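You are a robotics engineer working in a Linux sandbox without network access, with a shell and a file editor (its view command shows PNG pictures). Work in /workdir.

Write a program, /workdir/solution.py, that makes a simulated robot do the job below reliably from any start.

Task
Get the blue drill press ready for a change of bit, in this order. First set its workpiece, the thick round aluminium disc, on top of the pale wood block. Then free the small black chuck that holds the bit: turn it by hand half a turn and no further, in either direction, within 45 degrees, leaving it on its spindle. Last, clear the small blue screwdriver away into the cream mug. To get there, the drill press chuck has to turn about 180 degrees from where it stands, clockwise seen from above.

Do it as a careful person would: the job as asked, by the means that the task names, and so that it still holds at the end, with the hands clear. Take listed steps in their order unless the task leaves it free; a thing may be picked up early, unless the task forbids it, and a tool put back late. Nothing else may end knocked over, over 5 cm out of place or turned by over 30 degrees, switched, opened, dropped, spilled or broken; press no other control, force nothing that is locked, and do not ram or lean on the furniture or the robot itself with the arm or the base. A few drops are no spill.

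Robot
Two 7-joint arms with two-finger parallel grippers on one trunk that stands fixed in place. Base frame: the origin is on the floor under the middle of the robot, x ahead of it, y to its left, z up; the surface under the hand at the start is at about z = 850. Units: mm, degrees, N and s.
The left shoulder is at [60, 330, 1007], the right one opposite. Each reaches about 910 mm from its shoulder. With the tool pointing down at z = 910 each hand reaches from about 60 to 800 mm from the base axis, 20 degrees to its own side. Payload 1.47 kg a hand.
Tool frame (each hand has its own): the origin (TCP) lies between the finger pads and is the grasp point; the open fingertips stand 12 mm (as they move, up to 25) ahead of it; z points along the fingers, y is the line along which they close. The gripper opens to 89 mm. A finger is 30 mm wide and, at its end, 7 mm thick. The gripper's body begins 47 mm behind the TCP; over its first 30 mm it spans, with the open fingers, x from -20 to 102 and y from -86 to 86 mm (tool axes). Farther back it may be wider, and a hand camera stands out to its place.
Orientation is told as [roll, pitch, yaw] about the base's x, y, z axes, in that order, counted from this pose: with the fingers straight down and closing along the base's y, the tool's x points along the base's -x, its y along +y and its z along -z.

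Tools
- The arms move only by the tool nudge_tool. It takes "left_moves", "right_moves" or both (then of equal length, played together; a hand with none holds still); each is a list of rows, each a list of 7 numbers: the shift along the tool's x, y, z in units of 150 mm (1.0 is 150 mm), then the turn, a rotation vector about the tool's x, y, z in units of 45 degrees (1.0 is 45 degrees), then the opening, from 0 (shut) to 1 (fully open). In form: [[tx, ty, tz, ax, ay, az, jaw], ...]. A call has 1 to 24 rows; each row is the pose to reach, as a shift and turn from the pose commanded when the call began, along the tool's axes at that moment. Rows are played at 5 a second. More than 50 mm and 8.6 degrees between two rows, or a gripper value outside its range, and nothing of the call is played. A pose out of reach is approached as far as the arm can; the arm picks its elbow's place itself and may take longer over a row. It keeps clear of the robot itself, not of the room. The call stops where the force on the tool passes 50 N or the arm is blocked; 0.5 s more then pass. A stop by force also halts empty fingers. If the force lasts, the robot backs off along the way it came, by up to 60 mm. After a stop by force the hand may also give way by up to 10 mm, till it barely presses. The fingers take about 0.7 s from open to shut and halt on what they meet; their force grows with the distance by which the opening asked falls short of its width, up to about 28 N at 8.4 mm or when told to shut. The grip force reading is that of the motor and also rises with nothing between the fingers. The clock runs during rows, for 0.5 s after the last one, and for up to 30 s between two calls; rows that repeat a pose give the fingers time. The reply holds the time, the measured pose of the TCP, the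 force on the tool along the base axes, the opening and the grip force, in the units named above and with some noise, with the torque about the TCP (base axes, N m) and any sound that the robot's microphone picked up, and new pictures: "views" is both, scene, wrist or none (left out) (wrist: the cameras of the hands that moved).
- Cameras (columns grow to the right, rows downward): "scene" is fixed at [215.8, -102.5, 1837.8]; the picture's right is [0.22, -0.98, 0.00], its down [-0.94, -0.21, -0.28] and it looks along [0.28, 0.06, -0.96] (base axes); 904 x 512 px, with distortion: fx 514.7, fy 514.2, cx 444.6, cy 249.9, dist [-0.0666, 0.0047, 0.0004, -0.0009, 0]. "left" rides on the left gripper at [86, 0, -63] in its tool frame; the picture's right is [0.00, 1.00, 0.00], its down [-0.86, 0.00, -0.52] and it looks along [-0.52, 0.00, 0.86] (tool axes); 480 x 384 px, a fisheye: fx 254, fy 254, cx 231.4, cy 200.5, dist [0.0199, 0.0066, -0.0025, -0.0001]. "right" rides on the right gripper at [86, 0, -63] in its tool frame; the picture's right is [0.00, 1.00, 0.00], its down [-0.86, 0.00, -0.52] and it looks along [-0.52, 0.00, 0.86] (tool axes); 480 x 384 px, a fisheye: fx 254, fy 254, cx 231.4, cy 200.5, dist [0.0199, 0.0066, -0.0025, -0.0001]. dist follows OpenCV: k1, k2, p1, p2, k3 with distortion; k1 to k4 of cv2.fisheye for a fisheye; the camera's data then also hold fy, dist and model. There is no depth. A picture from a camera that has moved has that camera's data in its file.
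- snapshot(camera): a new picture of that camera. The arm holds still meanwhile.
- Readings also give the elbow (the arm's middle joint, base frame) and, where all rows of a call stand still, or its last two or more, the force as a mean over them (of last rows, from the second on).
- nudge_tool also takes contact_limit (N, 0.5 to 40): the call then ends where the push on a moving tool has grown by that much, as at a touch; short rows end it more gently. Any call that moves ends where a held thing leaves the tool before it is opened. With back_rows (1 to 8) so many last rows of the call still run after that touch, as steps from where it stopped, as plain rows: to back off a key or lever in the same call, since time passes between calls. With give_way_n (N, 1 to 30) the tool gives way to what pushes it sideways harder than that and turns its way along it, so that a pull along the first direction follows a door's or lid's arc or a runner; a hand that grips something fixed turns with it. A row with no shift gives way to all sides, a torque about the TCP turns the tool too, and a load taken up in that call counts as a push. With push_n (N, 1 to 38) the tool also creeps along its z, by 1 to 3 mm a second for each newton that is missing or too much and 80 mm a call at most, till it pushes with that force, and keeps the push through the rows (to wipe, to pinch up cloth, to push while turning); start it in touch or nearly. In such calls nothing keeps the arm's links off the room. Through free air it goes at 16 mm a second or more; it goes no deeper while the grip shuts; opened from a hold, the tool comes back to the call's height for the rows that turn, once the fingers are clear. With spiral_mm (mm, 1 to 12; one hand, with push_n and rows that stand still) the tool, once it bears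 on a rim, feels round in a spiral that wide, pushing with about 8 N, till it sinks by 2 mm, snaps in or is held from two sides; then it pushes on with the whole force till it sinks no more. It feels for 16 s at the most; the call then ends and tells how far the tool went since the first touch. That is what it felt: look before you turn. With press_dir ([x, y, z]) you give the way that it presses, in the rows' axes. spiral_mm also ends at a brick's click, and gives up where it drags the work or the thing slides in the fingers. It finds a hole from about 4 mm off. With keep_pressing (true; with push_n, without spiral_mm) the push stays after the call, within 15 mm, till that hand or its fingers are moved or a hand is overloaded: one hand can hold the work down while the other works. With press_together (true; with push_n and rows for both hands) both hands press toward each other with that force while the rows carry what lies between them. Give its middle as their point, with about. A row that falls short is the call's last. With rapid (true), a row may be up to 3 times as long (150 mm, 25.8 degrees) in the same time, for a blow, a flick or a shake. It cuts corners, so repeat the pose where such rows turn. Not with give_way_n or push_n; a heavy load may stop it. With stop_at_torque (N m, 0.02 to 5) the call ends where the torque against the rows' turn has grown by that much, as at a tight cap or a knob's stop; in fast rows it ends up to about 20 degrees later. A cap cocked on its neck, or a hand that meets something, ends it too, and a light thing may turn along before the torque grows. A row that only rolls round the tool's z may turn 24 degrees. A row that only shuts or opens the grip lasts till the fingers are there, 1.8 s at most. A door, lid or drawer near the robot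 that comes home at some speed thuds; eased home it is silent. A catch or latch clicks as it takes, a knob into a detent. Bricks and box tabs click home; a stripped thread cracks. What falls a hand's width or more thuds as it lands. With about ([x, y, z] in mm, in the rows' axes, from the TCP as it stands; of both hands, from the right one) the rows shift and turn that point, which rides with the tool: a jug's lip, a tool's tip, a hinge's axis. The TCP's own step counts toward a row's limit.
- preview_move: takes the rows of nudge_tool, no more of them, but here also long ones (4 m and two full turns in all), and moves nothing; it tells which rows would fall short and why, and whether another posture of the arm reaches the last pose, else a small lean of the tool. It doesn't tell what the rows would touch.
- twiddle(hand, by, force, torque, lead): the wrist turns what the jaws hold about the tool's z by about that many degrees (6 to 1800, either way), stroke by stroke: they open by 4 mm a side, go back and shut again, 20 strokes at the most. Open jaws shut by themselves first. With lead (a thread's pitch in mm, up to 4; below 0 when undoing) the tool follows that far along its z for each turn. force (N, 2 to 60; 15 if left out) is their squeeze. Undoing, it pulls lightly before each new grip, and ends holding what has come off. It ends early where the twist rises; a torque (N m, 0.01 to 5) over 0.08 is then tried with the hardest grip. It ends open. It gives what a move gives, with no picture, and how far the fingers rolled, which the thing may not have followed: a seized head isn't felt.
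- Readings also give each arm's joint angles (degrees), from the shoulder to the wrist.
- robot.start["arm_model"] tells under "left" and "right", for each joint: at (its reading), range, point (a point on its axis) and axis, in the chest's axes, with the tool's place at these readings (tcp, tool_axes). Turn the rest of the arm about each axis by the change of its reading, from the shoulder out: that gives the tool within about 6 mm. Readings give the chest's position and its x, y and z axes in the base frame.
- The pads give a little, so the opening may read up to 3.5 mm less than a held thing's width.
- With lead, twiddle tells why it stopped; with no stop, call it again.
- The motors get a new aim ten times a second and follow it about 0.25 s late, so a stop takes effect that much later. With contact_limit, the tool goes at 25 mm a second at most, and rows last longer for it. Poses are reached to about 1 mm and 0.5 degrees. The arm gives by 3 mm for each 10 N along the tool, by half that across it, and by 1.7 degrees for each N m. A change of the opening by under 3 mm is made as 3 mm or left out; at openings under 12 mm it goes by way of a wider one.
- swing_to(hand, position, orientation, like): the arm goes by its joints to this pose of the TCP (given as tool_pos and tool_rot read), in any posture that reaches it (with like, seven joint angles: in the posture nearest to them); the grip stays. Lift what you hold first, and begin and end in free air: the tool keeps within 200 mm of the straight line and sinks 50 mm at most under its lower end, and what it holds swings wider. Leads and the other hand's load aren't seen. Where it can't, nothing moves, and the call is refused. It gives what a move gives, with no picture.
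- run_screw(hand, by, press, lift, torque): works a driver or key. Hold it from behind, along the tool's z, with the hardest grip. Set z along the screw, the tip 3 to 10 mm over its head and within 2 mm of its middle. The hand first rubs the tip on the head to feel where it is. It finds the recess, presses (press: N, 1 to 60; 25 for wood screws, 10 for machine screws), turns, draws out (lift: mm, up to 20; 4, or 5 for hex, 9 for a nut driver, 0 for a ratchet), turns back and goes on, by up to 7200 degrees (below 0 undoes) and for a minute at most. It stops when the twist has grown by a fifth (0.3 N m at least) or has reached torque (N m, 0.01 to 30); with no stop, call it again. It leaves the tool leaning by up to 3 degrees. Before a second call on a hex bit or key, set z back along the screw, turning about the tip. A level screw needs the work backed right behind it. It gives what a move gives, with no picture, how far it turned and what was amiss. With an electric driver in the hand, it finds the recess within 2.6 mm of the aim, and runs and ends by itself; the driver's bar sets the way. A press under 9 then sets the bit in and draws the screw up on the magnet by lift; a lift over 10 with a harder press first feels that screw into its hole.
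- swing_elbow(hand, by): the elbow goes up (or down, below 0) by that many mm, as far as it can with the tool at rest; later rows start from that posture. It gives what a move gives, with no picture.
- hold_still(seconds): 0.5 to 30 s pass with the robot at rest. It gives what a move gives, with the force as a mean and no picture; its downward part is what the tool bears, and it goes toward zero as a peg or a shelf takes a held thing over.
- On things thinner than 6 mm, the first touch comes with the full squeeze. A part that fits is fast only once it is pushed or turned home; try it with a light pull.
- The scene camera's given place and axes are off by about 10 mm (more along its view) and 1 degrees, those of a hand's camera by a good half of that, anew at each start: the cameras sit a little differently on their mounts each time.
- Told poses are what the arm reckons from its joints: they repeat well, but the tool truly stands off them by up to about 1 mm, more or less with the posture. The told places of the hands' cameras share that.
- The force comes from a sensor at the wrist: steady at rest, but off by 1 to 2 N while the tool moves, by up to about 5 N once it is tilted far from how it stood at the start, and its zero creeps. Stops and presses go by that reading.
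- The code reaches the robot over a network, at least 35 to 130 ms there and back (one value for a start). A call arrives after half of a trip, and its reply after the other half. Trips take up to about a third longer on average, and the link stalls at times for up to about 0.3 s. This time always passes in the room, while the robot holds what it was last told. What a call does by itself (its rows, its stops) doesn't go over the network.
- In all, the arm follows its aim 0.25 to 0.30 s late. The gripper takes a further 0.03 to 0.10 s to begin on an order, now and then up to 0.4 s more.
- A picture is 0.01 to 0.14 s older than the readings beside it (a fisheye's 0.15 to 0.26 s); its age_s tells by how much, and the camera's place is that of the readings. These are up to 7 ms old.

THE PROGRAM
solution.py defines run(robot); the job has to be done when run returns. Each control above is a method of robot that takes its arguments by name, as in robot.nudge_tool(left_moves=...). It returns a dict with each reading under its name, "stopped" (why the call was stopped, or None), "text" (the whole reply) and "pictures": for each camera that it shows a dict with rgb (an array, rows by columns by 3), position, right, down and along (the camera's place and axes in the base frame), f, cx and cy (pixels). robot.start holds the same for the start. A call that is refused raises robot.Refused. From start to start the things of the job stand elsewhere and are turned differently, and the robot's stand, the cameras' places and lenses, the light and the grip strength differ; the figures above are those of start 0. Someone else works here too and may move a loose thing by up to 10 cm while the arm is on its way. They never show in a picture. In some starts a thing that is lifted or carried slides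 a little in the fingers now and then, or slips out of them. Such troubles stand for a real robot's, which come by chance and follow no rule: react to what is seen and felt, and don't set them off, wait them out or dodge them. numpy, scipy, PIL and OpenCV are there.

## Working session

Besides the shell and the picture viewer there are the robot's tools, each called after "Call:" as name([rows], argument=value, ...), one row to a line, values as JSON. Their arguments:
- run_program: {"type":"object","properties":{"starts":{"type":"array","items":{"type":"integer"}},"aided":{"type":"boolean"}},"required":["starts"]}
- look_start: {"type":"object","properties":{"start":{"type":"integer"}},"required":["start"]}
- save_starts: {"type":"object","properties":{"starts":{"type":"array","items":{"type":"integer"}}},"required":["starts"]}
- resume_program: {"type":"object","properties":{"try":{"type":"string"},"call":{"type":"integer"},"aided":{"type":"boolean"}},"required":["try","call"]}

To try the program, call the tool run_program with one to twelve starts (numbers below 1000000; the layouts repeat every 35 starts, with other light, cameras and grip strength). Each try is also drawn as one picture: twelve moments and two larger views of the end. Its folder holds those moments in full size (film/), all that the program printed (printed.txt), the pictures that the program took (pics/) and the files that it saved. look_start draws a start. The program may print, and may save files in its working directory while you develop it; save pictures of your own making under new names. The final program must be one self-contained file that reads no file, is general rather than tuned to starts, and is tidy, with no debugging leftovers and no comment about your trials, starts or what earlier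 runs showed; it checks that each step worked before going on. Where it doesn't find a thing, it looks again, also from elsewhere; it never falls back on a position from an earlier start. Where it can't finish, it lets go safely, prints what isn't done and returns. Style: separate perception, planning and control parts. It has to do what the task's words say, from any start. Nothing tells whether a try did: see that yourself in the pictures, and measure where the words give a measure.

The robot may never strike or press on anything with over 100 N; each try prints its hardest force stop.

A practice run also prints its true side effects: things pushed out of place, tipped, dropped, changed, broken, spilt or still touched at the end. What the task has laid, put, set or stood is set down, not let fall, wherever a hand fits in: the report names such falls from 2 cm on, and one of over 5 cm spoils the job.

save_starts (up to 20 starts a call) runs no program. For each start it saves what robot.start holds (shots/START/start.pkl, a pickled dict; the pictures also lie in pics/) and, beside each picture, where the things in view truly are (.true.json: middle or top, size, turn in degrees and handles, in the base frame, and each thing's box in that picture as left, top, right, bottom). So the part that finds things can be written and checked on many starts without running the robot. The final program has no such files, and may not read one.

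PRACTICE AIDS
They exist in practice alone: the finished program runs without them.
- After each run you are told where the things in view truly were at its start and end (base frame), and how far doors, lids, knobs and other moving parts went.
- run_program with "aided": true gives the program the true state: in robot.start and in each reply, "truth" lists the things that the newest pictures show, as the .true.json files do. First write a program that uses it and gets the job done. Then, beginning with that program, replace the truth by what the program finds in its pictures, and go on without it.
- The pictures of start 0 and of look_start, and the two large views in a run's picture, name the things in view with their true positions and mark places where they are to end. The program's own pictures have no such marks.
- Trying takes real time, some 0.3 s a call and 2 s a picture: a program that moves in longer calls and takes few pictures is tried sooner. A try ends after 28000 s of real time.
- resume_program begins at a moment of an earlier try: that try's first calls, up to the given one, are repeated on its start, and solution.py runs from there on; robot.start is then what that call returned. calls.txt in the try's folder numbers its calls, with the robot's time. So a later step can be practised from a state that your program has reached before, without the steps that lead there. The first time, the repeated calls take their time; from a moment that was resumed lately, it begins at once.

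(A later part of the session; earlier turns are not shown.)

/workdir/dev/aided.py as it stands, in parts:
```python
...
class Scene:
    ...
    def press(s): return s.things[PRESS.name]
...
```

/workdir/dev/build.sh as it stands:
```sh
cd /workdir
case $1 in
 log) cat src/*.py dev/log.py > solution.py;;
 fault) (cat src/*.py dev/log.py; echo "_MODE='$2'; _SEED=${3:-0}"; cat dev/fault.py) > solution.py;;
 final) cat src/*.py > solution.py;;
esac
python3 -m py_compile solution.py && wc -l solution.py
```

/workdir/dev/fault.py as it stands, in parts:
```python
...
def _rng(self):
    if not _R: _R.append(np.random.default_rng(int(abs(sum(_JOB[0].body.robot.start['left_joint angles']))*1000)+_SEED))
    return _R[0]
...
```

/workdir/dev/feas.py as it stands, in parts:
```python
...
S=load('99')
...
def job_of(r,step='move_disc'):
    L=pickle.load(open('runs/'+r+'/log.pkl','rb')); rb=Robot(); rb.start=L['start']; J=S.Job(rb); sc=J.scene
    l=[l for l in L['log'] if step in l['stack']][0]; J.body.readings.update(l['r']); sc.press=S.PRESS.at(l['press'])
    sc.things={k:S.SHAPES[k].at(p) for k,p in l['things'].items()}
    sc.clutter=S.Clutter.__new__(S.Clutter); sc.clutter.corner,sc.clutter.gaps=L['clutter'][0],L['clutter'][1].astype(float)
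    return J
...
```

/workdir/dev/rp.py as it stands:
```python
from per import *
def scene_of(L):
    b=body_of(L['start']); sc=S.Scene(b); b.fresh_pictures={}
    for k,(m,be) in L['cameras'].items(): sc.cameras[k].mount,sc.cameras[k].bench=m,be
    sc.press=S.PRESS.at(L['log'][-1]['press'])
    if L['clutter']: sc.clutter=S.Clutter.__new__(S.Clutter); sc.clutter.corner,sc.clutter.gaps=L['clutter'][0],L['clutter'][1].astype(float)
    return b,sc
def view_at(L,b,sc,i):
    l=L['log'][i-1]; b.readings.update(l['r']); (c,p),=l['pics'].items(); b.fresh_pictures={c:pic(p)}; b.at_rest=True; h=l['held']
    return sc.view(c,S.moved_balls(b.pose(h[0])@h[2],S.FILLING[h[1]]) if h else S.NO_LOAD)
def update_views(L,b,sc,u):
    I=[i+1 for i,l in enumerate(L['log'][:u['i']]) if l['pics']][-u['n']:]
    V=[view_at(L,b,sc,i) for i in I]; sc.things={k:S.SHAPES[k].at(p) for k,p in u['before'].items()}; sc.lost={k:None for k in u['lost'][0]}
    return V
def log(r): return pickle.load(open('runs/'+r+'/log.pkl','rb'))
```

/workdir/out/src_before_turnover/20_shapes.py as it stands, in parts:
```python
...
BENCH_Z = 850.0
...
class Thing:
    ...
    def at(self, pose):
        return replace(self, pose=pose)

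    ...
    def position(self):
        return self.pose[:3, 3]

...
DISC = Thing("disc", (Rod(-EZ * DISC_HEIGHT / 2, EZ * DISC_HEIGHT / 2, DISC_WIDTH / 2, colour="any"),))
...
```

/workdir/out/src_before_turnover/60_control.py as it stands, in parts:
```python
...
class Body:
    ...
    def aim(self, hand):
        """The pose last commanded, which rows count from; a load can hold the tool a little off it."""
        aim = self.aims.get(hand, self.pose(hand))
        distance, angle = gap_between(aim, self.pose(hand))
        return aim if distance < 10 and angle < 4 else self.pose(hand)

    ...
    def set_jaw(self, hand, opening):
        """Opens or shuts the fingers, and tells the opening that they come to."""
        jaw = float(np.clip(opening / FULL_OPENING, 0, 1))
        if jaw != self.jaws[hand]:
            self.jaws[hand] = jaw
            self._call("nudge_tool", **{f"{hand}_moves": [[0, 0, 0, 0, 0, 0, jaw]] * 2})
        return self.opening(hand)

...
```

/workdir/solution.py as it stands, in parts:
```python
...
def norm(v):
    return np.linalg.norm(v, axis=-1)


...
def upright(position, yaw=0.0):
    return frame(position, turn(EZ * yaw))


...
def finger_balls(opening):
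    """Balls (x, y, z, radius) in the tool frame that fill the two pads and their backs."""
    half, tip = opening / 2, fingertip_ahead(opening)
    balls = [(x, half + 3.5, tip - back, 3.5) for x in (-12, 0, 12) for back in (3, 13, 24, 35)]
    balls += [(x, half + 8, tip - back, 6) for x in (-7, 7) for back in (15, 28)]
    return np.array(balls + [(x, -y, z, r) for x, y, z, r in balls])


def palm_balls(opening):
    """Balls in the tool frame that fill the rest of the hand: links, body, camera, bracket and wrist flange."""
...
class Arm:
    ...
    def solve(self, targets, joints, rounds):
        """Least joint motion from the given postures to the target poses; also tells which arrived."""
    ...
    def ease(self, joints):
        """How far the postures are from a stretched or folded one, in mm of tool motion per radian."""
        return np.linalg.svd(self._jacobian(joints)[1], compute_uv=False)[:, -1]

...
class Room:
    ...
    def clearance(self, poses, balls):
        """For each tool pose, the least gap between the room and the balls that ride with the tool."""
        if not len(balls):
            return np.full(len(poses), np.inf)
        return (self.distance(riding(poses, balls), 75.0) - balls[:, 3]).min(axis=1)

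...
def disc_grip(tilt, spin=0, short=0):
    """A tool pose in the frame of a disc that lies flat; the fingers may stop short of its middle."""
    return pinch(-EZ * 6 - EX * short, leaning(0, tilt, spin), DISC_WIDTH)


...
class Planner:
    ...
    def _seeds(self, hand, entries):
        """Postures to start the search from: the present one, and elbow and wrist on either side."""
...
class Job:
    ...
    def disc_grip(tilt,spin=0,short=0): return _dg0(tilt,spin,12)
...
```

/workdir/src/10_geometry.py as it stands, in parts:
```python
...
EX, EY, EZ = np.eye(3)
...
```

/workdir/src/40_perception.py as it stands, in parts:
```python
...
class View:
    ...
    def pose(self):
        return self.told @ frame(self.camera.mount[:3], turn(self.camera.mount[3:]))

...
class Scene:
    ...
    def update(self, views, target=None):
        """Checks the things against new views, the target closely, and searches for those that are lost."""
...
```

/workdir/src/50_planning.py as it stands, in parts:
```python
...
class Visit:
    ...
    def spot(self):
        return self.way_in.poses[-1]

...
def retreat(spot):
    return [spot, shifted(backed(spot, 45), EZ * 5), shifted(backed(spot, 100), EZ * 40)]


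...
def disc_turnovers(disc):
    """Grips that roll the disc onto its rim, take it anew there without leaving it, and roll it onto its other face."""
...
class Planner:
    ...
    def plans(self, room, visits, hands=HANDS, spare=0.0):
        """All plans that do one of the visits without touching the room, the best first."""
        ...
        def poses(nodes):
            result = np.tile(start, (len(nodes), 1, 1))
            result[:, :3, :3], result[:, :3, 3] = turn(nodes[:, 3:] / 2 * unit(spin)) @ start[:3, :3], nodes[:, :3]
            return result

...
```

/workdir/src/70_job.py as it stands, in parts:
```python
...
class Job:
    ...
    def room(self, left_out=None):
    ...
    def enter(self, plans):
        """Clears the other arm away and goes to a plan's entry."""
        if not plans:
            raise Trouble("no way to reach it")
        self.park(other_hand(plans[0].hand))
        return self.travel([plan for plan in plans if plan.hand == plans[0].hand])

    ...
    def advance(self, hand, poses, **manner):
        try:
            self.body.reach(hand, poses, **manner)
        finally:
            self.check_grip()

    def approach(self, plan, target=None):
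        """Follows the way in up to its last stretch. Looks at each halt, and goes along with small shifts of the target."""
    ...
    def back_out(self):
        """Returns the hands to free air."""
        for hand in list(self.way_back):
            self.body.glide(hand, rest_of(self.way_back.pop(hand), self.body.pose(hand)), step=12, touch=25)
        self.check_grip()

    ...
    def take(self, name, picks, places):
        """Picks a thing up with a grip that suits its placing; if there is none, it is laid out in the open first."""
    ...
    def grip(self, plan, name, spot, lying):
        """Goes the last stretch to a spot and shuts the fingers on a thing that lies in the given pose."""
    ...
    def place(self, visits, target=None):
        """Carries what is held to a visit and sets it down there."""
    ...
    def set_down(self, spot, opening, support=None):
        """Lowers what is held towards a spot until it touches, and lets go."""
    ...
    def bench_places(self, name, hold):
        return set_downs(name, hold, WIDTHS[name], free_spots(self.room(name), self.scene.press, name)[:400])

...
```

Call:
run_program(starts=[2,3,4,5,6,7])

```text
start 2: the program ran to its end; ended at 197 s after 132 calls; force stops 0; side effects: none; picture: runs/017_start2/film.png
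truly, at the start (base frame, mm): aluminium paperweight middle [640.0, 20.0, 897.0], turned 90.0 degrees; wood block middle [435.0, -195.0, 871.0], turned 162.0 degrees; drill press chuck middle [640.0, 20.0, 1002.0], turned to 0.0 degrees (shut 0.0, open 360.0); trimmer screwdriver middle [356.0, -43.0, 856.0], turned 23.0 degrees; mug middle [494.0, 406.0, 897.0], turned 11.0 degrees; drill press power switch middle [588.0, 20.0, 1142.0], turned to -24.0 degrees (shut -24.0, open 24.0); drill press feed handle middle [602.0, -10.0, 1060.0], slid to -0.0 (shut 0.0, open 52.0); jack adapter middle [529.0, 245.0, 854.0], turned 127.0 degrees
truly, at the end (base frame, mm): aluminium paperweight middle [436.0, -198.0, 905.0], turned 15.0 degrees; wood block middle [435.0, -195.0, 871.0], turned 162.0 degrees; drill press chuck middle [640.0, 20.0, 1002.0], turned to 0.0 degrees (shut 0.0, open 360.0); trimmer screwdriver middle [356.0, -43.0, 856.0], turned 23.0 degrees; mug middle [494.0, 406.0, 897.0], turned 11.0 degrees; wire offcut middle [401.0, 480.0, 852.0], turned -105.0 degrees; brass tip cleaner middle [480.0, 540.0, 870.0], turned 90.0 degrees; pliers middle [358.0, 382.0, 858.0], turned 95.0 degrees; soldering iron middle [574.0, 630.0, 895.0], turned 0.0 degrees; soldering iron cord middle [489.0, 699.0, 858.0]
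truly, parts that move: drill press chuck turns from 0 (shut) to 360 (open) degrees: 0 at the start, 0 to 0 on the way, 0 at the end; drill press power switch turns from -24 (shut) to 24 (open) degrees: -24 at the start, -24 to -24 on the way, -24 at the end; drill press feed handle slides from 0 (shut) to 52 (open) mm: -0 at the start, -0 to -0 on the way, -0 at the end; hot air stand heat knob turns from 65 (shut) to 205 (open) degrees: 65 at the start, 65 to 65 on the way, 65 at the end; hot air stand power switch turns from -24 (shut) to 24 (open) degrees: -24 at the start, -24 to -24 on the way, -24 at the end
  FAULT drop disc 64 [-132.  -21.   78.]
move_disc: the disc slipped out
  found 74 disc [506.  -2. 862.]
  FAULT drop disc 87 [-176.   16.   32.]
move_disc: the disc slipped out
  found 98 disc [468.  27. 862.]
  gleam 0.38
Done.
calls 132 cpu 28 turned 0

start 3: the program ran to its end; ended at 157 s after 107 calls; force stops 0; side effects: none; picture: runs/017_start3/film.png
truly, at the start (base frame, mm): aluminium paperweight middle [640.0, -130.0, 897.0], turned 90.0 degrees; wood block middle [444.0, -334.0, 871.0], turned 120.0 degrees; drill press chuck middle [640.0, -130.0, 1002.0], turned to 0.0 degrees (shut 0.0, open 360.0); trimmer screwdriver middle [481.0, -147.0, 856.0], turned -145.0 degrees; mug middle [506.0, 262.0, 897.0], turned 155.0 degrees; drill press power switch middle [588.0, -130.0, 1142.0], turned to -24.0 degrees (shut -24.0, open 24.0); drill press feed handle middle [602.0, -160.0, 1060.0], slid to -0.0 (shut 0.0, open 52.0); pliers middle [358.0, 232.0, 858.0], turned 95.0 degrees; jack adapter middle [529.0, 95.0, 854.0], turned 127.0 degrees; wire offcut middle [401.0, 330.0, 852.0], turned -105.0 degrees
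truly, at the end (base frame, mm): aluminium paperweight middle [445.0, -336.0, 905.0], turned 43.0 degrees; wood block middle [444.0, -334.0, 871.0], turned 120.0 degrees; drill press chuck middle [640.0, -130.0, 1002.0], turned to 0.0 degrees (shut 0.0, open 360.0); trimmer screwdriver middle [481.0, -147.0, 856.0], turned -145.0 degrees; mug middle [506.0, 262.0, 897.0], turned 155.0 degrees; duster middle [352.0, 703.0, 851.0], its own corners [[420.0, 628.0, 851.0], [414.0, 776.0, 852.0], [287.0, 775.0, 851.0], [293.0, 627.0, 851.0]], 100% lying open; soldering iron cord middle [489.0, 549.0, 858.0]; board holder middle [500.0, 710.0, 877.0], turned -90.0 degrees
truly, parts that move: drill press chuck turns from 0 (shut) to 360 (open) degrees: 0 at the start, 0 to 0 on the way, 0 at the end; drill press power switch turns from -24 (shut) to 24 (open) degrees: -24 at the start, -24 to -24 on the way, -24 at the end; drill press feed handle slides from 0 (shut) to 52 (open) mm: -0 at the start, -0 to -0 on the way, -0 at the end; hot air stand heat knob turns from 65 (shut) to 205 (open) degrees: 65 at the start, 65 to 65 on the way, 65 at the end; hot air stand power switch turns from -24 (shut) to 24 (open) degrees: -24 at the start, -24 to -24 on the way, -24 at the end; soldering station heat knob turns from 65 (shut) to 205 (open) degrees: 65 at the start, 65 to 65 on the way, 65 at the end
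  FAULT drop disc 64 [-53.  21.  63.]
move_disc: the right hand fell 55 mm and 8 degrees short (left the tool)
  FAULT drop disc 71 [-169.  -78.   88.]
move_disc: the disc slipped out
  found 75 disc [ 490. -190.  862.]
  gleam 0.54
Done.
calls 107 cpu 27 turned 0

start 4: the program ran to its end; ended at 229 s after 156 calls; force stops 0; side effects: none; picture: runs/017_start4/film.png
truly, at the start (base frame, mm): aluminium paperweight middle [790.0, -130.0, 897.0], turned 90.0 degrees; wood block middle [551.0, -290.0, 871.0], turned 83.0 degrees; drill press chuck middle [790.0, -130.0, 1002.0], turned to 0.0 degrees (shut 0.0, open 360.0); trimmer screwdriver middle [718.0, 10.0, 856.0], turned -174.0 degrees; mug middle [652.0, 246.0, 897.0], turned 95.0 degrees; drill press power switch middle [739.0, -130.0, 1142.0], turned to -24.0 degrees (shut -24.0, open 24.0); pliers middle [507.0, 232.0, 858.0], turned 95.0 degrees; drill press feed handle middle [752.0, -159.0, 1060.0], slid to -0.0 (shut 0.0, open 52.0)
truly, at the end (base frame, mm): aluminium paperweight middle [551.0, -294.0, 905.0], turned 38.0 degrees; wood block middle [551.0, -290.0, 871.0], turned 83.0 degrees; drill press chuck middle [790.0, -130.0, 1002.0], turned to 0.5 degrees (shut 0.0, open 360.0); trimmer screwdriver middle [718.0, 10.0, 856.0], turned -174.0 degrees; mug middle [652.0, 246.0, 897.0], turned 95.0 degrees
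truly, parts that move: drill press chuck turns from 0 (shut) to 360 (open) degrees: 0 at the start, 0 to 0.5 on the way, 0.5 at the end; drill press power switch turns from -24 (shut) to 24 (open) degrees: -24 at the start, -24 to -24 on the way, -24 at the end; drill press feed handle slides from 0 (shut) to 52 (open) mm: -0 at the start, -0 to -0 on the way, -0 at the end; hot air stand power switch turns from -24 (shut) to 24 (open) degrees: -24 at the start, -24 to -24 on the way, -24 at the end; hot air stand heat knob turns from 65 (shut) to 205 (open) degrees: 65 at the start, 65 to 65 on the way, 65 at the end; soldering station heat knob turns from 65 (shut) to 205 (open) degrees: 65 at the start, 65 to 65 on the way, 65 at the end
  moved 60 disc [29.  1.  0.]
move_disc: the disc has moved
  lost 75 {'screwdriver'} approach
  FAULT drop disc 82 [-17.  74.  67.]
move_disc: the disc slipped out
  found 94 screwdriver [744.  12. 856.]
  found 94 disc [775. -59. 897.]
  FAULT drop disc 108 [-148.   29.   71.]
move_disc: the disc slipped out
  found 121 disc [642. -99. 862.]
  gleam 0.70
Done.
calls 156 cpu 32 turned 0

start 5: the program ran to its end; ended at 166 s after 115 calls; force stops 0; side effects: none; picture: runs/017_start5/film.png
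truly, at the start (base frame, mm): aluminium paperweight middle [790.0, -130.0, 897.0], turned 90.0 degrees; wood block middle [680.0, -276.0, 873.0], turned -159.0 degrees; drill press chuck middle [790.0, -130.0, 1002.0], turned to 0.0 degrees (shut 0.0, open 360.0); trimmer screwdriver middle [600.0, -154.0, 856.0], turned 145.0 degrees; mug middle [604.0, 227.0, 897.0], turned -95.0 degrees; pliers middle [507.0, 232.0, 858.0], turned 95.0 degrees; drill press power switch middle [739.0, -130.0, 1142.0], turned to -24.0 degrees (shut -24.0, open 24.0); drill press feed handle middle [752.0, -159.0, 1060.0], slid to -0.0 (shut 0.0, open 52.0)
truly, at the end (base frame, mm): aluminium paperweight middle [683.0, -273.0, 906.0], turned 143.0 degrees; wood block middle [680.0, -276.0, 873.0], turned -159.0 degrees; drill press chuck middle [790.0, -130.0, 1002.0], turned to 0.0 degrees (shut 0.0, open 360.0); trimmer screwdriver middle [600.0, -154.0, 856.0], turned 145.0 degrees; mug middle [604.0, 227.0, 897.0], turned -95.0 degrees
truly, parts that move: drill press chuck turns from 0 (shut) to 360 (open) degrees: 0 at the start, 0 to 0 on the way, 0 at the end; drill press power switch turns from -24 (shut) to 24 (open) degrees: -24 at the start, -24 to -24 on the way, -24 at the end; drill press feed handle slides from 0 (shut) to 52 (open) mm: -0 at the start, -0 to -0 on the way, -0 at the end; hot air stand heat knob turns from 65 (shut) to 205 (open) degrees: 65 at the start, 65 to 65 on the way, 65 at the end; hot air stand power switch turns from -24 (shut) to 24 (open) degrees: -24 at the start, -24 to -24 on the way, -24 at the end
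  FAULT drop disc 66 [-117.    2.   73.]
move_disc: the disc slipped out
  found 77 disc [ 674. -132.  862.]
  swing carry
  gleam 0.70
Done.
calls 115 cpu 24 turned 0

start 6: the program ran to its end; ended at 263 s after 186 calls; force stops 0; side effects: none; picture: runs/017_start6/film.png
truly, at the start (base frame, mm): aluminium paperweight middle [640.0, -180.0, 897.0], turned 90.0 degrees; wood block middle [428.0, -196.0, 871.0], turned 113.0 degrees; drill press chuck middle [640.0, -180.0, 1002.0], turned to 0.0 degrees (shut 0.0, open 360.0); trimmer screwdriver middle [430.0, -35.0, 856.0], turned 80.0 degrees; mug middle [469.0, 139.0, 897.0], turned -91.0 degrees; drill press power switch middle [589.0, -180.0, 1142.0], turned to -24.0 degrees (shut -24.0, open 24.0); drill press feed handle middle [602.0, -209.0, 1060.0], slid to -0.0 (shut 0.0, open 52.0); pliers middle [357.0, 182.0, 858.0], turned 95.0 degrees
truly, at the end (base frame, mm): aluminium paperweight middle [431.0, -194.0, 905.0], turned -106.0 degrees; wood block middle [428.0, -196.0, 871.0], turned 113.0 degrees; drill press chuck middle [640.0, -180.0, 1002.0], turned to 0.0 degrees (shut 0.0, open 360.0); trimmer screwdriver middle [430.0, -35.0, 856.0], turned 80.0 degrees; mug middle [469.0, 139.0, 897.0], turned -91.0 degrees
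truly, parts that move: drill press chuck turns from 0 (shut) to 360 (open) degrees: 0 at the start, 0 to 0 on the way, 0 at the end; drill press power switch turns from -24 (shut) to 24 (open) degrees: -24 at the start, -24 to -24 on the way, -24 at the end; drill press feed handle slides from 0 (shut) to 52 (open) mm: -0 at the start, -0 to -0 on the way, -0 at the end; hot air stand heat knob turns from 65 (shut) to 205 (open) degrees: 65 at the start, 65 to 65 on the way, 65 at the end; hot air stand power switch turns from -24 (shut) to 24 (open) degrees: -24 at the start, -24 to -24 on the way, -24 at the end; soldering station heat knob turns from 65 (shut) to 205 (open) degrees: 65 at the start, 65 to 65 on the way, 65 at the end; soldering station power switch turns from -24 (shut) to 24 (open) degrees: -24 at the start, -24 to -24 on the way, -24 at the end
  FAULT drop disc 64 [-22.  14.  61.]
move_disc: the disc slipped out
  found 69 disc [ 582. -152.  897.]
move_disc: the disc slipped out
  found 90 disc [ 494. -129.  862.]
  FAULT drop disc 102 [-147.   51.   37.]
move_disc: the disc slipped out
  found 112 disc [ 499. -135.  862.]
  gleam 0.03
  gleam 0.01
  gleam 0.02
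  gleam 0.60
Done.
calls 186 cpu 37 turned 0

start 7: the program ran to its end; ended at 324 s after 210 calls; force stops 0; side effects: none; picture: runs/017_start7/film.png
truly, at the start (base frame, mm): aluminium paperweight middle [640.0, -180.0, 897.0], turned 90.0 degrees; wood block middle [350.0, -337.0, 871.0], turned -175.0 degrees; drill press chuck middle [640.0, -180.0, 1002.0], turned to 0.0 degrees (shut 0.0, open 360.0); trimmer screwdriver middle [458.0, 16.0, 856.0], turned 116.0 degrees; mug middle [485.0, 151.0, 897.0], turned 162.0 degrees; drill press power switch middle [589.0, -180.0, 1142.0], turned to -24.0 degrees (shut -24.0, open 24.0); drill press feed handle middle [602.0, -209.0, 1060.0], slid to -0.0 (shut 0.0, open 52.0); pliers middle [357.0, 182.0, 858.0], turned 95.0 degrees; jack adapter middle [529.0, 45.0, 854.0], turned 127.0 degrees
truly, at the end (base frame, mm): aluminium paperweight middle [352.0, -338.0, 905.0], turned -113.0 degrees; wood block middle [350.0, -338.0, 871.0], turned -175.0 degrees; drill press chuck middle [640.0, -180.0, 1002.0], turned to 0.0 degrees (shut 0.0, open 360.0); trimmer screwdriver middle [458.0, 16.0, 856.0], turned 116.0 degrees; mug middle [485.0, 151.0, 897.0], turned 162.0 degrees; duster middle [351.0, 653.0, 851.0], its own corners [[420.0, 578.0, 851.0], [414.0, 726.0, 852.0], [286.0, 725.0, 851.0], [293.0, 577.0, 851.0]], 100% lying open; board holder middle [500.0, 660.0, 877.0], turned -90.0 degrees; soldering iron cord middle [489.0, 499.0, 858.0]
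truly, parts that move: drill press chuck turns from 0 (shut) to 360 (open) degrees: 0 at the start, 0 to 0 on the way, 0 at the end; drill press power switch turns from -24 (shut) to 24 (open) degrees: -24 at the start, -24 to -24 on the way, -24 at the end; drill press feed handle slides from 0 (shut) to 52 (open) mm: -0 at the start, -0 to -0 on the way, -0 at the end; hot air stand heat knob turns from 65 (shut) to 205 (open) degrees: 65 at the start, 65 to 65 on the way, 65 at the end; hot air stand power switch turns from -24 (shut) to 24 (open) degrees: -24 at the start, -24 to -24 on the way, -24 at the end; soldering station heat knob turns from 65 (shut) to 205 (open) degrees: 65 at the start, 65 to 65 on the way, 65 at the end
move_disc: the disc slipped out
  found 73 disc [ 573. -157.  897.]
  moved 83 disc [ 57. -29.   0.]
move_disc: the disc has moved
  FAULT drop disc 98 [-186.  -32.   84.]
move_disc: the disc slipped out
  found 109 disc [ 455. -212.  862.]
  FAULT drop disc 123 [-284. -117.   95.]
move_disc: the disc slipped out
  found 134 disc [ 344. -245.  862.]
  gleam 0.04
  gleam 0.02
  gleam 0.02
  gleam 0.61
Done.
calls 210 cpu 43 turned 0
```

```bash
cd /workdir; cat >> dev/fault.py <<'EOF'
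if 'rim' in _MODE:
    _sv0=Job.survey
    def survey(self):
        _sv0(self); R=_rng(self.body)
        self.take('disc',disc_picks,functools.partial(self.bench_places,'disc'))
        def turnovers(d): return self.planner.plans(self.room('disc'),disc_turnovers(d))
        V=self.bench_places('disc',self.held.hold); P=self.planner.plans(self.room(),[V[i] for i in R.permutation(len(V))[:60]],[self.held.hand])
        for i in R.permutation(len(P)):
            if turnovers(DISC.at(P[i].visit.spot@self.held.hold)): self.place([P[i].visit]); break
        P=turnovers(self.scene.things['disc']); plan=self.enter([P[i] for i in R.permutation(len(P))]); hand=plan.hand; way=self.approach(plan,'disc').way_out
        roll=way.poses[:6]; self.grip(plan,'disc',roll[0],roll[0]@plan.visit.kind[0]); self.advance(hand,roll[1:-1],step=10,angle=5); self.set_down(roll[-1],way.opening)
        self.body.set_jaw(hand,88); self.way_back[hand]=retreat(self.body.aim(hand)); self.back_out()
        d=self.scene.things.pop('disc'); print('  FAULT rim',len(_LOG),d.position.round(),d.pose[:3,2].round(2))
        self.scene.lost['disc']=d.position*(1,1,0)+EZ*BENCH_Z+R.normal(0,35,3)*(1,1,0); self.fallen.add('disc')
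    Job.survey=survey
    _p0=Job.persist
    Job.persist=lambda self,step,tries=10:_p0(self,step,min(tries,2))
EOF
bash dev/build.sh fault "rim stop"
```

```text
2086 solution.py
```

Call:
run_program(starts=[11,12,14,15])

```text
start 11: the program ran to its end; ended at 415 s after 268 calls; force stops 0; side effects: puck tipped; picture: runs/018_start11/film.png
truly, at the start (base frame, mm): aluminium paperweight middle [690.0, -80.0, 897.0], turned 90.0 degrees; wood block middle [449.0, -117.0, 871.0], turned -72.0 degrees; drill press chuck middle [690.0, -80.0, 1002.0], turned to 0.0 degrees (shut 0.0, open 360.0); trimmer screwdriver middle [591.0, 49.0, 856.0], turned -16.0 degrees; mug middle [568.0, 299.0, 897.0], turned -65.0 degrees; drill press power switch middle [638.0, -80.0, 1142.0], turned to -24.0 degrees (shut -24.0, open 24.0); drill press feed handle middle [652.0, -110.0, 1060.0], slid to -0.0 (shut 0.0, open 52.0); pliers middle [408.0, 282.0, 858.0], turned 95.0 degrees; wire offcut middle [451.0, 380.0, 852.0], turned -105.0 degrees; jack adapter middle [579.0, 145.0, 854.0], turned 127.0 degrees; brass tip cleaner middle [530.0, 440.0, 870.0], turned 90.0 degrees
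truly, at the end (base frame, mm): aluminium paperweight middle [413.0, 132.0, 876.0], turned 60.0 degrees; wood block middle [449.0, -117.0, 871.0], turned -72.0 degrees; drill press chuck middle [690.0, -80.0, 1002.0], turned to 0.0 degrees (shut 0.0, open 360.0); trimmer screwdriver middle [591.0, 49.0, 856.0], turned -16.0 degrees; mug middle [568.0, 299.0, 897.0], turned -65.0 degrees; duster middle [402.0, 753.0, 851.0], its own corners [[470.0, 678.0, 851.0], [464.0, 826.0, 852.0], [337.0, 825.0, 851.0], [343.0, 677.0, 851.0]], 100% lying open
truly, parts that move: drill press chuck turns from 0 (shut) to 360 (open) degrees: 0 at the start, 0 to 0 on the way, 0 at the end; drill press power switch turns from -24 (shut) to 24 (open) degrees: -24 at the start, -24 to -24 on the way, -24 at the end; drill press feed handle slides from 0 (shut) to 52 (open) mm: -0 at the start, -0 to -0 on the way, -0 at the end; hot air stand heat knob turns from 65 (shut) to 205 (open) degrees: 65 at the start, 65 to 65 on the way, 65 at the end; hot air stand power switch turns from -24 (shut) to 24 (open) degrees: -24 at the start, -24 to -24 on the way, -24 at the end; top pedestal drawer slides from 0 (shut) to 455 (open) mm: 0 at the start, 0 to 0 on the way, 0 at the end; soldering station heat knob turns from 65 (shut) to 205 (open) degrees: 65 at the start, 65 to 65 on the way, 65 at the end
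  moved 92 disc [17. 63.  0.]
survey: the disc has moved
  FAULT rim 183 [412. 130. 876.] [-0.86  0.5  -0.  ]
move_disc: the disc is not to be found
move_disc: the disc is not to be found
Not done: set the disc on the block; turn the chuck half a turn; put the screwdriver into the mug; check that all still holds
calls 268 cpu 54 turned 0

start 12: the program ran to its end; ended at 201 s after 129 calls; force stops 0; side effects: none; picture: runs/018_start12/film.png
truly, at the start (base frame, mm): aluminium paperweight middle [840.0, -80.0, 897.0], turned 90.0 degrees; wood block middle [598.0, -210.0, 871.0], turned 149.0 degrees; drill press chuck middle [840.0, -80.0, 1002.0], turned to 0.0 degrees (shut 0.0, open 360.0); trimmer screwdriver middle [536.0, -39.0, 856.0], turned 10.0 degrees; mug middle [667.0, 262.0, 897.0], turned 92.0 degrees; pliers middle [557.0, 282.0, 858.0], turned 95.0 degrees
truly, at the end (base frame, mm): aluminium paperweight middle [869.0, -85.0, 897.0], turned 123.0 degrees; wood block middle [598.0, -210.0, 871.0], turned 149.0 degrees; drill press chuck middle [840.0, -80.0, 1002.0], turned to 19.2 degrees (shut 0.0, open 360.0); trimmer screwdriver middle [536.0, -39.0, 856.0], turned 10.0 degrees; mug middle [667.0, 262.0, 897.0], turned 92.0 degrees
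truly, parts that move: drill press chuck turns from 0 (shut) to 360 (open) degrees: 0 at the start, 0 to 19.2 on the way, 19.2 at the end; drill press power switch turns from -24 (shut) to 24 (open) degrees: -24 at the start, -24 to -24 on the way, -24 at the end; drill press feed handle slides from 0 (shut) to 52 (open) mm: -0 at the start, -0 to -0 on the way, -0 at the end; hot air stand heat knob turns from 65 (shut) to 205 (open) degrees: 65 at the start, 65 to 65 on the way, 65 at the end; hot air stand power switch turns from -24 (shut) to 24 (open) degrees: -24 at the start, -24 to -24 on the way, -24 at the end; soldering station heat knob turns from 65 (shut) to 205 (open) degrees: 65 at the start, 65 to 65 on the way, 65 at the end; soldering station power switch turns from -24 (shut) to 24 (open) degrees: -24 at the start, -24 to -24 on the way, -24 at the end
  moved 60 disc [31. -0.  0.]
survey: the disc has moved
survey: the disc slipped out
Not done: find the things; set the disc on the block; turn the chuck half a turn; put the screwdriver into the mug; check that all still holds
calls 129 cpu 27 turned 0

start 14: the program ran to its end; ended at 156 s after 104 calls; force stops 0; side effects: puck tipped; picture: runs/018_start14/film.png
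truly, at the start (base frame, mm): aluminium paperweight middle [690.0, -130.0, 897.0], turned 90.0 degrees; wood block middle [434.0, -265.0, 871.0], turned -70.0 degrees; drill press chuck middle [690.0, -130.0, 1002.0], turned to 0.0 degrees (shut 0.0, open 360.0); trimmer screwdriver middle [414.0, -80.0, 856.0], turned -143.0 degrees; mug middle [556.0, 259.0, 897.0], turned -61.0 degrees; drill press power switch middle [639.0, -130.0, 1142.0], turned to -24.0 degrees (shut -24.0, open 24.0); drill press feed handle middle [652.0, -159.0, 1060.0], slid to -0.0 (shut 0.0, open 52.0); pliers middle [407.0, 232.0, 858.0], turned 95.0 degrees
truly, at the end (base frame, mm): aluminium paperweight middle [580.0, -74.0, 876.0], turned 90.0 degrees; wood block middle [434.0, -265.0, 871.0], turned -70.0 degrees; drill press chuck middle [690.0, -130.0, 1002.0], turned to 0.0 degrees (shut 0.0, open 360.0); trimmer screwdriver middle [414.0, -80.0, 856.0], turned -143.0 degrees; mug middle [556.0, 259.0, 897.0], turned -61.0 degrees; duster middle [401.0, 703.0, 851.0], its own corners [[470.0, 628.0, 851.0], [464.0, 776.0, 852.0], [336.0, 775.0, 851.0], [343.0, 627.0, 851.0]], 100% lying open
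truly, parts that move: drill press chuck turns from 0 (shut) to 360 (open) degrees: 0 at the start, 0 to 0 on the way, 0 at the end; drill press power switch turns from -24 (shut) to 24 (open) degrees: -24 at the start, -24 to -24 on the way, -24 at the end; drill press feed handle slides from 0 (shut) to 52 (open) mm: -0 at the start, -0 to -0 on the way, -0 at the end; hot air stand heat knob turns from 65 (shut) to 205 (open) degrees: 65 at the start, 65 to 65 on the way, 65 at the end; soldering station heat knob turns from 65 (shut) to 205 (open) degrees: 65 at the start, 65 to 65 on the way, 65 at the end; hot air stand power switch turns from -24 (shut) to 24 (open) degrees: -24 at the start, -24 to -24 on the way, -24 at the end
survey: the disc slipped out
survey: no disc is seen
Not done: find the things; set the disc on the block; turn the chuck half a turn; put the screwdriver into the mug; check that all still holds
calls 104 cpu 23 turned 0

start 15: the program crashed; ended at 99 s after 66 calls; force stops 0; side effects: puck is still touched; picture: runs/018_start15/film.png
truly, at the start (base frame, mm): aluminium paperweight middle [740.0, 20.0, 897.0], turned 90.0 degrees; wood block middle [483.0, -40.0, 871.0], turned -179.0 degrees; drill press chuck middle [740.0, 20.0, 1002.0], turned to 0.0 degrees (shut 0.0, open 360.0); trimmer screwdriver middle [593.0, -14.0, 856.0], turned 91.0 degrees; mug middle [514.0, 146.0, 897.0], turned -56.0 degrees; drill press power switch middle [688.0, 20.0, 1142.0], turned to -24.0 degrees (shut -24.0, open 24.0); drill press feed handle middle [702.0, -10.0, 1060.0], slid to -0.0 (shut 0.0, open 52.0)
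truly, at the end (base frame, mm): aluminium paperweight middle [691.0, 107.0, 920.0], turned 90.0 degrees; wood block middle [483.0, -40.0, 871.0], turned -179.0 degrees; drill press chuck middle [740.0, 20.0, 1002.0], turned to 0.0 degrees (shut 0.0, open 360.0); trimmer screwdriver middle [593.0, -14.0, 856.0], turned 91.0 degrees; mug middle [514.0, 146.0, 897.0], turned -56.0 degrees; jack adapter middle [629.0, 245.0, 854.0], turned 127.0 degrees; drill press feed handle middle [702.0, -10.0, 1060.0], slid to -0.0 (shut 0.0, open 52.0); drill press power switch middle [688.0, 20.0, 1142.0], turned to -24.0 degrees (shut -24.0, open 24.0); hot air stand heat knob middle [809.0, 300.0, 902.0], turned to 65.0 degrees (shut 65.0, open 205.0); hot air stand middle [800.0, 340.0, 985.0], turned -90.0 degrees; drill press cord middle [976.0, 27.0, 865.0]; pliers middle [458.0, 382.0, 858.0], turned 95.0 degrees; drill press plug middle [1038.0, 20.0, 945.0], turned -90.0 degrees; hot air stand cord middle [977.0, 346.0, 867.0]; hot air stand plug middle [1038.0, 340.0, 945.0], turned -90.0 degrees; solder reel middle [690.0, 540.0, 865.0], turned -49.0 degrees
truly, parts that move: drill press chuck turns from 0 (shut) to 360 (open) degrees: 0 at the start, 0 to 0 on the way, 0 at the end; drill press power switch turns from -24 (shut) to 24 (open) degrees: -24 at the start, -24 to -24 on the way, -24 at the end; drill press feed handle slides from 0 (shut) to 52 (open) mm: -0 at the start, -0 to -0 on the way, -0 at the end; hot air stand heat knob turns from 65 (shut) to 205 (open) degrees: 65 at the start, 65 to 65 on the way, 65 at the end; hot air stand power switch turns from -24 (shut) to 24 (open) degrees: -24 at the start, -24 to -24 on the way, -24 at the end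; top pedestal drawer slides from 0 (shut) to 455 (open) mm: 0 at the start, 0 to 0 on the way, 0 at the end
calls 66 cpu 14 turned 0
Traceback (most recent call last):
  File "solution.py", line 2018, in run
    try: job.run()
         ~~~~~~~^^
  File "solution.py", line 1590, in run
    while steps and self.persist(steps[0][1]):
                    ~~~~~~~~~~~~^^^^^^^^^^^^^
  File "solution.py", line 2086, in <lambda>
    Job.persist=lambda self,step,tries=10:_p0(self,step,min(tries,2))
                                          ~~~^^^^^^^^^^^^^^^^^^^^^^^^
  File "solution.py", line 1602, in persist
    step()
    ~~~~^^
  File "solution.py", line 2079, in survey
    P=turnovers(self.scene.things['disc']); plan=self.enter([P[i] for i in R.permutation(len(P))]); hand=plan.hand; way=self.approach(plan,'disc').way_out
                ~~~~~~~~~~~~~~~~~^^^^^^^^
KeyError: 'disc'
```

```bash
cd /workdir; export OMP_NUM_THREADS=1; cat > dev/calls.py <<'EOF'
from rp import *
L=log(sys.argv[1]); b,sc=scene_of(L); a,z=int(sys.argv[2]),int(sys.argv[3])
for i in range(a,z+1):
    l=L['log'][i-1]; b.readings.update(l['r']); h=[k[:-6] for k in l['args'] if k.endswith('_moves')] or [l['args'].get('hand')]; h=h[0]
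    if not h: print(i,l['control'],l['args']); continue
    P=b.pose(h); print(i,l['control'][:5],l['stack'][1:4],h[0],P[:3,3]-sc.press.position,'tilt %.0f cam %+.1f yaw %.0f'%(np.degrees(np.arccos(-P[2,2])),P[2,0],np.degrees(np.arctan2(P[1,2],P[0,2]))),'open',l['r'][h+'_opening'],'F',np.array(l['r'][h+'_force']),(l['r'].get('stopped') or '')[:70],f"t{l['r']['time']:.0f}")
EOF
python3 dev/calls.py 018_start12 56 76; ls runs/018_start12/film runs/018_start12/pics | head -50
```

```text
56 snapshot {'camera': 'scene'}
57 nudge ['glide', 'reach', 'advance'] r [-35.5  13.3 104.2] tilt 45 cam -0.7 yaw -20 open 78.0 F [-0.2  0.1  0.2]  t90
58 hold_still {'seconds': 0.5}
59 snapshot {'camera': 'right'}
60 snapshot {'camera': 'scene'}
61 nudge ['glide', 'back_out', 'persist'] r [-109.6   39.7  137.8] tilt 45 cam -0.7 yaw -20 open 78.0 F [-0.1  0.   0.4]  t96
62 nudge ['travel', 'enter', '_enter'] r [-109.7   39.8  137.9] tilt 45 cam -0.7 yaw -20 open 88.8 F [-0.1  0.2  0.2]  t98
63 swing ['travel', 'enter', '_enter'] r [-137.3   41.7  136.8] tilt 38 cam -0.5 yaw -24 open 88.8 F [-0.4  0.4 -0.1]  t99
64 swing ['travel', 'enter', '_enter'] r [-172.5   48.8  134.1] tilt 29 cam -0.1 yaw -29 open 88.8 F [-0.2 -0.2 -0.1]  t101
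65 swing ['travel', 'enter', '_enter'] r [-214.5   62.5  133.6] tilt 20 cam +0.2 yaw -35 open 88.8 F [-0.3  0.2  0.3]  t102
66 swing ['travel', 'enter', '_enter'] r [-263.2   81.4  137.2] tilt 11 cam +0.2 yaw -49 open 88.8 F [-0.3  0.3  0.1]  t104
67 swing ['travel', 'enter', '_enter'] r [-249.1    8.6  185.5] tilt 8 cam +0.1 yaw -58 open 88.8 F [-0.2 -0.1  0.2]  t105
68 swing ['travel', 'enter', '_enter'] r [-249.7  -59.6  234.5] tilt 4 cam +0.1 yaw -68 open 88.8 F [-0.1  0.4  0.1]  t107
69 swing ['travel', 'enter', '_enter'] r [-264.1 -123.4  280. ] tilt 0 cam +0.0 yaw 173 open 88.8 F [-0.8  0.2 -0.3]  t108
70 hold_still {'seconds': 0.5}
71 snapshot {'camera': 'right'}
72 swing ['travel', 'enter', '_enter'] r [-209.1 -152.1  272. ] tilt 13 cam -0.2 yaw 74 open 88.8 F [-0.5  0.4  0.4]  t111
73 swing ['travel', 'enter', '_enter'] r [-152.6 -201.7  273.6] tilt 25 cam -0.4 yaw 63 open 88.8 F [-0.3  0.6  0.5]  t112
74 hold_still {'seconds': 0.5}
75 snapshot {'camera': 'right'}
76 swing ['travel', 'enter', '_enter'] r [-167.5 -170.7  266.6] tilt 21 cam -0.2 yaw 55 open 88.8 F [ 0.3 -0.3  0. ]  t115
runs/018_start12/film:
00_0s.png
01_18s.png
02_37s.png
03_55s.png
04_68s.png
05_87s.png
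06_98s.png
07_117s.png
08_138s.png
09_162s.png
10_180s.png
11_201s.png

runs/018_start12/pics:
000_left.json
000_left.png
000_right.json
000_right.png
000_scene.json
000_scene.png
013_right.json
013_right.png
017_right.json
017_right.png
027_right.json
027_right.png
040_left.json
040_left.png
044_left.json
044_left.png
055_left.json
055_left.png
060_scene.json
060_scene.png
068_right.json
068_right.png
069_scene.json
069_scene.png
072_right.json
072_right.png
073_scene.json
073_scene.png
086_right.json
086_right.png
091_right.json
091_right.png
101_right.json
101_right.png
108_left.json
```

```bash
cd /workdir; export OMP_NUM_THREADS=1; python3 dev/calls.py 018_start12 100 124; cp $(ls runs/018_start12/pics/*_{left,right}.png | sort | tail -1) out/a.png;  ls runs/018_start12/pics/*png | tail -5
```

```text
100 swing ['travel', 'enter', '_enter'] l [-220.6  166.7  267. ] tilt 17 cam +0.1 yaw -20 open 88.8 F [-0.2  0.2 -0.1]  t149
101 swing ['travel', 'enter', '_enter'] l [-221.3  148.6  266.8] tilt 17 cam +0.3 yaw -3 open 88.8 F [-0.1  0.5  0.2]  t151
102 swing ['travel', 'enter', '_enter'] l [-220.7  132.4  266.1] tilt 18 cam +0.1 yaw 13 open 88.8 F [-0.1  0.6  0.3]  t152
103 swing ['travel', 'enter', '_enter'] l [-220.6  117.9  268.9] tilt 21 cam -0.2 yaw 26 open 88.8 F [0.  0.2 0.6]  t154
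104 swing ['travel', 'enter', '_enter'] l [-219.1  106.   273. ] tilt 25 cam -0.4 yaw 33 open 88.8 F [-0.4  0.2  0.4]  t156
105 hold_still {'seconds': 0.5}
106 snapshot {'camera': 'left'}
107 swing ['travel', 'park', 'park_both'] l [-320.7  504.9  373. ] tilt 21 cam -0.4 yaw 74 open 88.8 F [-0.1 -0.2  0.4]  t159
108 swing ['travel', 'park', 'park_both'] l [-620.   679.2  350.5] tilt 0 cam -0.0 yaw -150 open 88.8 F [0.1 0.2 0. ]  t161
109 hold_still {'seconds': 0.5}
110 snapshot {'camera': 'scene'}
111 nudge ['travel', 'enter', '_enter'] l [-620.5  679.8  350. ] tilt 0 cam +0.0 yaw -150 open 66.0 F [0.  0.  0.1]  t174
112 swing ['travel', 'enter', '_enter'] l [-294.7  519.7  377.8] tilt 29 cam -0.1 yaw 16 open 66.0 F [-0.2  0.6  0.3]  t176
113 swing ['travel', 'enter', '_enter'] l [-110.1  266.9  211.5] tilt 35 cam +0.3 yaw -25 open 66.0 F [-0.3  1.1 -0.6]  t177
114 swing ['travel', 'enter', '_enter'] l [-57.3 102.  135.2] tilt 62 cam +0.9 yaw -50 open 66.0 F [ 0.3  1.2 -2.2]  t179
115 hold_still {'seconds': 0.5}
116 snapshot {'camera': 'left'}
117 snapshot {'camera': 'scene'}
118 nudge ['glide', 'reach', 'advance'] l [-12.2  49.3  91.3] tilt 62 cam +0.9 yaw -50 open 66.0 F [ 0.4  0.8 -1.9]  t182
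119 hold_still {'seconds': 0.5}
120 snapshot {'camera': 'left'}
121 snapshot {'camera': 'scene'}
122 nudge ['glide', 'reach', 'grip'] l [12.7 18.9 64.8] tilt 62 cam +0.9 yaw -50 open 66.0 F [ 0.   0.9 -2.4]  t187
123 nudge ['grip', 'pick', 'take'] l [12.2 18.7 65.5] tilt 62 cam +0.9 yaw -50 open 48.5 F [ 0.6  1.8 -0.1]  t188
124 nudge ['glide', 'reach', 'advance'] l [-2.2 37.9 77.9] tilt 62 cam +0.9 yaw -50 open 0.0 F [ 0.6  1.3 -2.2] stopped in row 5 (left hand): the held thing left the tool; the comman t190
runs/018_start12/pics/133_scene.png
runs/018_start12/pics/140_left.png
runs/018_start12/pics/141_scene.png
runs/018_start12/pics/144_left.png
runs/018_start12/pics/145_scene.png
```

View /workdir/runs/018_start12/film/10_180s.png

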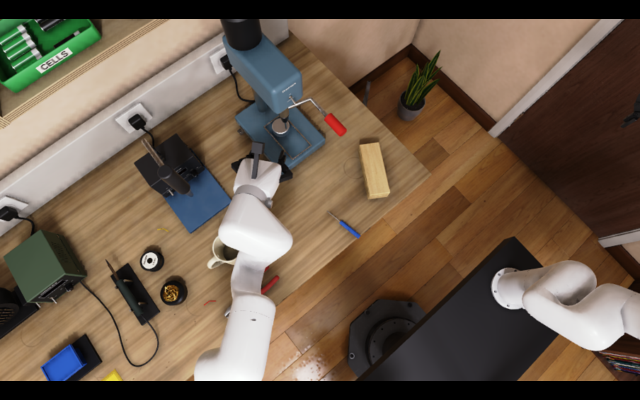

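```bash
cd /workdir; export OMP_NUM_THREADS=1; cp solution.py out/sol_tmp.py; echo "def run(robot): pass" > solution.py; cat > dev/k4.py <<'EOF'
from feas import *
import itertools
for r in('013_start32','015_start25','013_start34'):
  J=job_of(r); sc=J.scene; room=J.room('disc'); P=sc.press.position; c=P+(31,0,47); print(r,P)
  A=J.body.arms['right']; print('links',S.norm(A.points[3]-A.points[0]),S.norm(A.points[4]-A.points[3]),A.low,A.high)
  for short in (0,3,6,9):
    K=list(itertools.product(range(-90,91,5),range(30,91,2),(0,180)))
    sp=np.array([S.upright(c,h)@S.disc_grip(t,s,short) for h,t,s in K])
    g=np.minimum(room.clearance(sp,S.palm_balls(62)),room.clearance(sp,S.palm_balls(52))); f=np.minimum(room.clearance(sp,S.finger_balls(62)),room.clearance(sp,S.finger_balls(52)))
    ok=np.flatnonzero((g>-1)&(f>-.5)); out=[]
    for hand in S.HANDS if len(ok) else ():
        arm=J.body.arms[hand]; seeds=J.planner._seeds(hand,sp[ok]); w=np.repeat(ok,seeds.shape[1]); q,good=arm.solve(sp[w],seeds.reshape(-1,7),40)
        e=np.where(good&(arm.room(q)>3),arm.ease(q),0); best={}
        for i,x in zip(w,e):
            if x>5: best[i]=max(best.get(i,0),x)
        byh={}
        for i,x in best.items():
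            if g[i]>byh.get(K[i][0],(-9,))[0]: byh[K[i][0]]=(g[i],x,K[i])
        out+=[f"{hand[0]}{k}:g{a:.0f},e{x:.0f}" for a,x,k in sorted(byh.values(),key=lambda v:-v[0])[:4]]
    print('  short',short,*out)
EOF
timeout 560 python3 dev/k4.py
```

```text
013_start32 [ 790. -131.  850.]
links 297.6763007026256 351.13554362952203 [-175.  -68. -175.   -3. -175.  -95. -175.] [175. 118. 175. 181. 175. 178. 175.]
  short 0 l(-60, 66, 180):g9,e40 l(-55, 66, 180):g8,e52 l(-65, 66, 180):g7,e15 l(-50, 66, 180):g7,e53 r(80, 62, 180):g13,e13 r(75, 62, 180):g9,e43 r(70, 58, 0):g7,e55 r(-50, 66, 180):g7,e22
  short 3 l(-60, 66, 180):g12,e44 l(-55, 66, 180):g9,e55 l(-65, 64, 180):g9,e14 l(-50, 66, 180):g8,e55 r(80, 78, 180):g13,e20 r(75, 56, 0):g10,e38 r(70, 58, 0):g9,e56 r(-50, 66, 180):g8,e23
  short 6 l(-60, 66, 180):g14,e48 l(-65, 62, 180):g11,e12 l(-55, 66, 180):g10,e58 l(-50, 66, 180):g8,e56 r(80, 78, 180):g13,e20 r(75, 56, 0):g12,e39 r(70, 58, 0):g10,e57 r(-50, 66, 180):g8,e24
  short 9 l(-60, 64, 180):g15,e47 l(-55, 64, 180):g13,e58 l(-65, 60, 180):g10,e7 l(-50, 64, 180):g10,e57 r(80, 78, 180):g14,e21 r(75, 56, 0):g11,e40 r(-50, 64, 180):g10,e23 r(70, 58, 0):g10,e57
015_start25 [839. -81. 850.]
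links 297.73185922907214 351.1453829968435 [-175.  -68. -175.   -3. -175.  -95. -175.] [175. 118. 175. 181. 175. 178. 175.]
  short 0 l(-45, 66, 180):g4,e26 l(-50, 68, 180):g3,e16 l(-40, 68, 180):g3,e36 l(-35, 68, 180):g3,e40 r(65, 62, 180):g3,e21 r(-30, 68, 180):g0,e36 r(60, 52, 0):g-0,e18 r(55, 54, 0):g-0,e43
  short 3 l(-50, 66, 180):g8,e20 l(-45, 66, 180):g6,e34 l(-40, 66, 180):g4,e38 l(-35, 68, 180):g3,e42 r(-30, 68, 180):g3,e38 r(65, 60, 180):g3,e19 r(-25, 68, 180):g1,e57 r(0, 54, 0):g0,e64
  short 6 l(-50, 66, 180):g8,e29 l(-45, 66, 180):g7,e40 l(-55, 68, 180):g7,e7 l(-40, 66, 180):g6,e42 r(65, 58, 180):g4,e16 r(-30, 68, 180):g3,e41 r(-25, 68, 180):g3,e58 r(0, 54, 0):g3,e65
  short 9 l(-55, 66, 180):g12,e10 l(-50, 64, 180):g10,e30 l(-45, 64, 180):g7,e41 l(-40, 66, 180):g7,e44 r(65, 56, 0):g6,e11 r(0, 54, 0):g6,e65 r(-5, 54, 0):g5,e72 r(5, 54, 0):g5,e57
013_start34 [890. -28. 850.]
links 297.61187812316905 351.1981349608794 [-175.  -68. -175.   -3. -175.  -95. -175.] [175. 118. 175. 181. 175. 178. 175.]
  short 0
  short 3 r(0, 72, 180):g-1,e34
  short 6 r(0, 72, 180):g1,e39 r(-5, 72, 180):g1,e31 r(5, 72, 180):g0,e43 r(10, 72, 180):g-1,e42
  short 9 r(0, 72, 180):g3,e43 r(5, 58, 0):g3,e16 r(-5, 72, 180):g3,e38 r(-10, 72, 180):g1,e13
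```

Call:
resume_program(try="018_start12", call=123)

```text
start 12: the program ran to its end; ended at 188 s after 0 calls; force stops 0; side effects: puck is still touched; picture: runs/019_start12/film.png
truly, at the start (base frame, mm): aluminium paperweight middle [840.0, -80.0, 897.0], turned 90.0 degrees; wood block middle [598.0, -210.0, 871.0], turned 149.0 degrees; drill press chuck middle [840.0, -80.0, 1002.0], turned to 0.0 degrees (shut 0.0, open 360.0); trimmer screwdriver middle [536.0, -39.0, 856.0], turned 10.0 degrees; mug middle [667.0, 262.0, 897.0], turned 92.0 degrees; pliers middle [557.0, 282.0, 858.0], turned 95.0 degrees
truly, at the end (base frame, mm): aluminium paperweight middle [871.0, -83.0, 897.0], turned 95.0 degrees; wood block middle [598.0, -210.0, 871.0], turned 149.0 degrees; drill press chuck middle [840.0, -80.0, 1002.0], turned to 0.0 degrees (shut 0.0, open 360.0); trimmer screwdriver middle [536.0, -39.0, 856.0], turned 10.0 degrees; mug middle [667.0, 262.0, 897.0], turned 92.0 degrees; drill press feed handle middle [802.0, -109.0, 1060.0], slid to -0.0 (shut 0.0, open 52.0); drill press cord middle [1076.0, -73.0, 865.0]; drill press power switch middle [788.0, -80.0, 1142.0], turned to -24.0 degrees (shut -24.0, open 24.0); jack adapter middle [729.0, 145.0, 854.0], turned 127.0 degrees; hot air stand heat knob middle [909.0, 200.0, 902.0], turned to 65.0 degrees (shut 65.0, open 205.0); drill press plug middle [1138.0, -80.0, 945.0], turned -90.0 degrees; hot air stand middle [900.0, 240.0, 985.0], turned -90.0 degrees; hot air stand power switch middle [906.0, 285.0, 897.0], turned to -24.0 degrees (shut -24.0, open 24.0); hot air stand cord middle [1077.0, 246.0, 867.0]; hot air stand plug middle [1138.0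, 240.0, 945.0], turned -90.0 degrees; top pedestal drawer middle [773.0, 50.0, 503.0], slid to 0.0 (shut 0.0, open 455.0)
truly, parts that move: drill press chuck turns from 0 (shut) to 360 (open) degrees: 0 at the start, 0 to 0 on the way, 0 at the end; drill press power switch turns from -24 (shut) to 24 (open) degrees: -24 at the start, -24 to -24 on the way, -24 at the end; drill press feed handle slides from 0 (shut) to 52 (open) mm: -0 at the start, -0 to -0 on the way, -0 at the end; hot air stand heat knob turns from 65 (shut) to 205 (open) degrees: 65 at the start, 65 to 65 on the way, 65 at the end; hot air stand power switch turns from -24 (shut) to 24 (open) degrees: -24 at the start, -24 to -24 on the way, -24 at the end; top pedestal drawer slides from 0 (shut) to 455 (open) mm: 0 at the start, 0 to 0 on the way, 0 at the end
```

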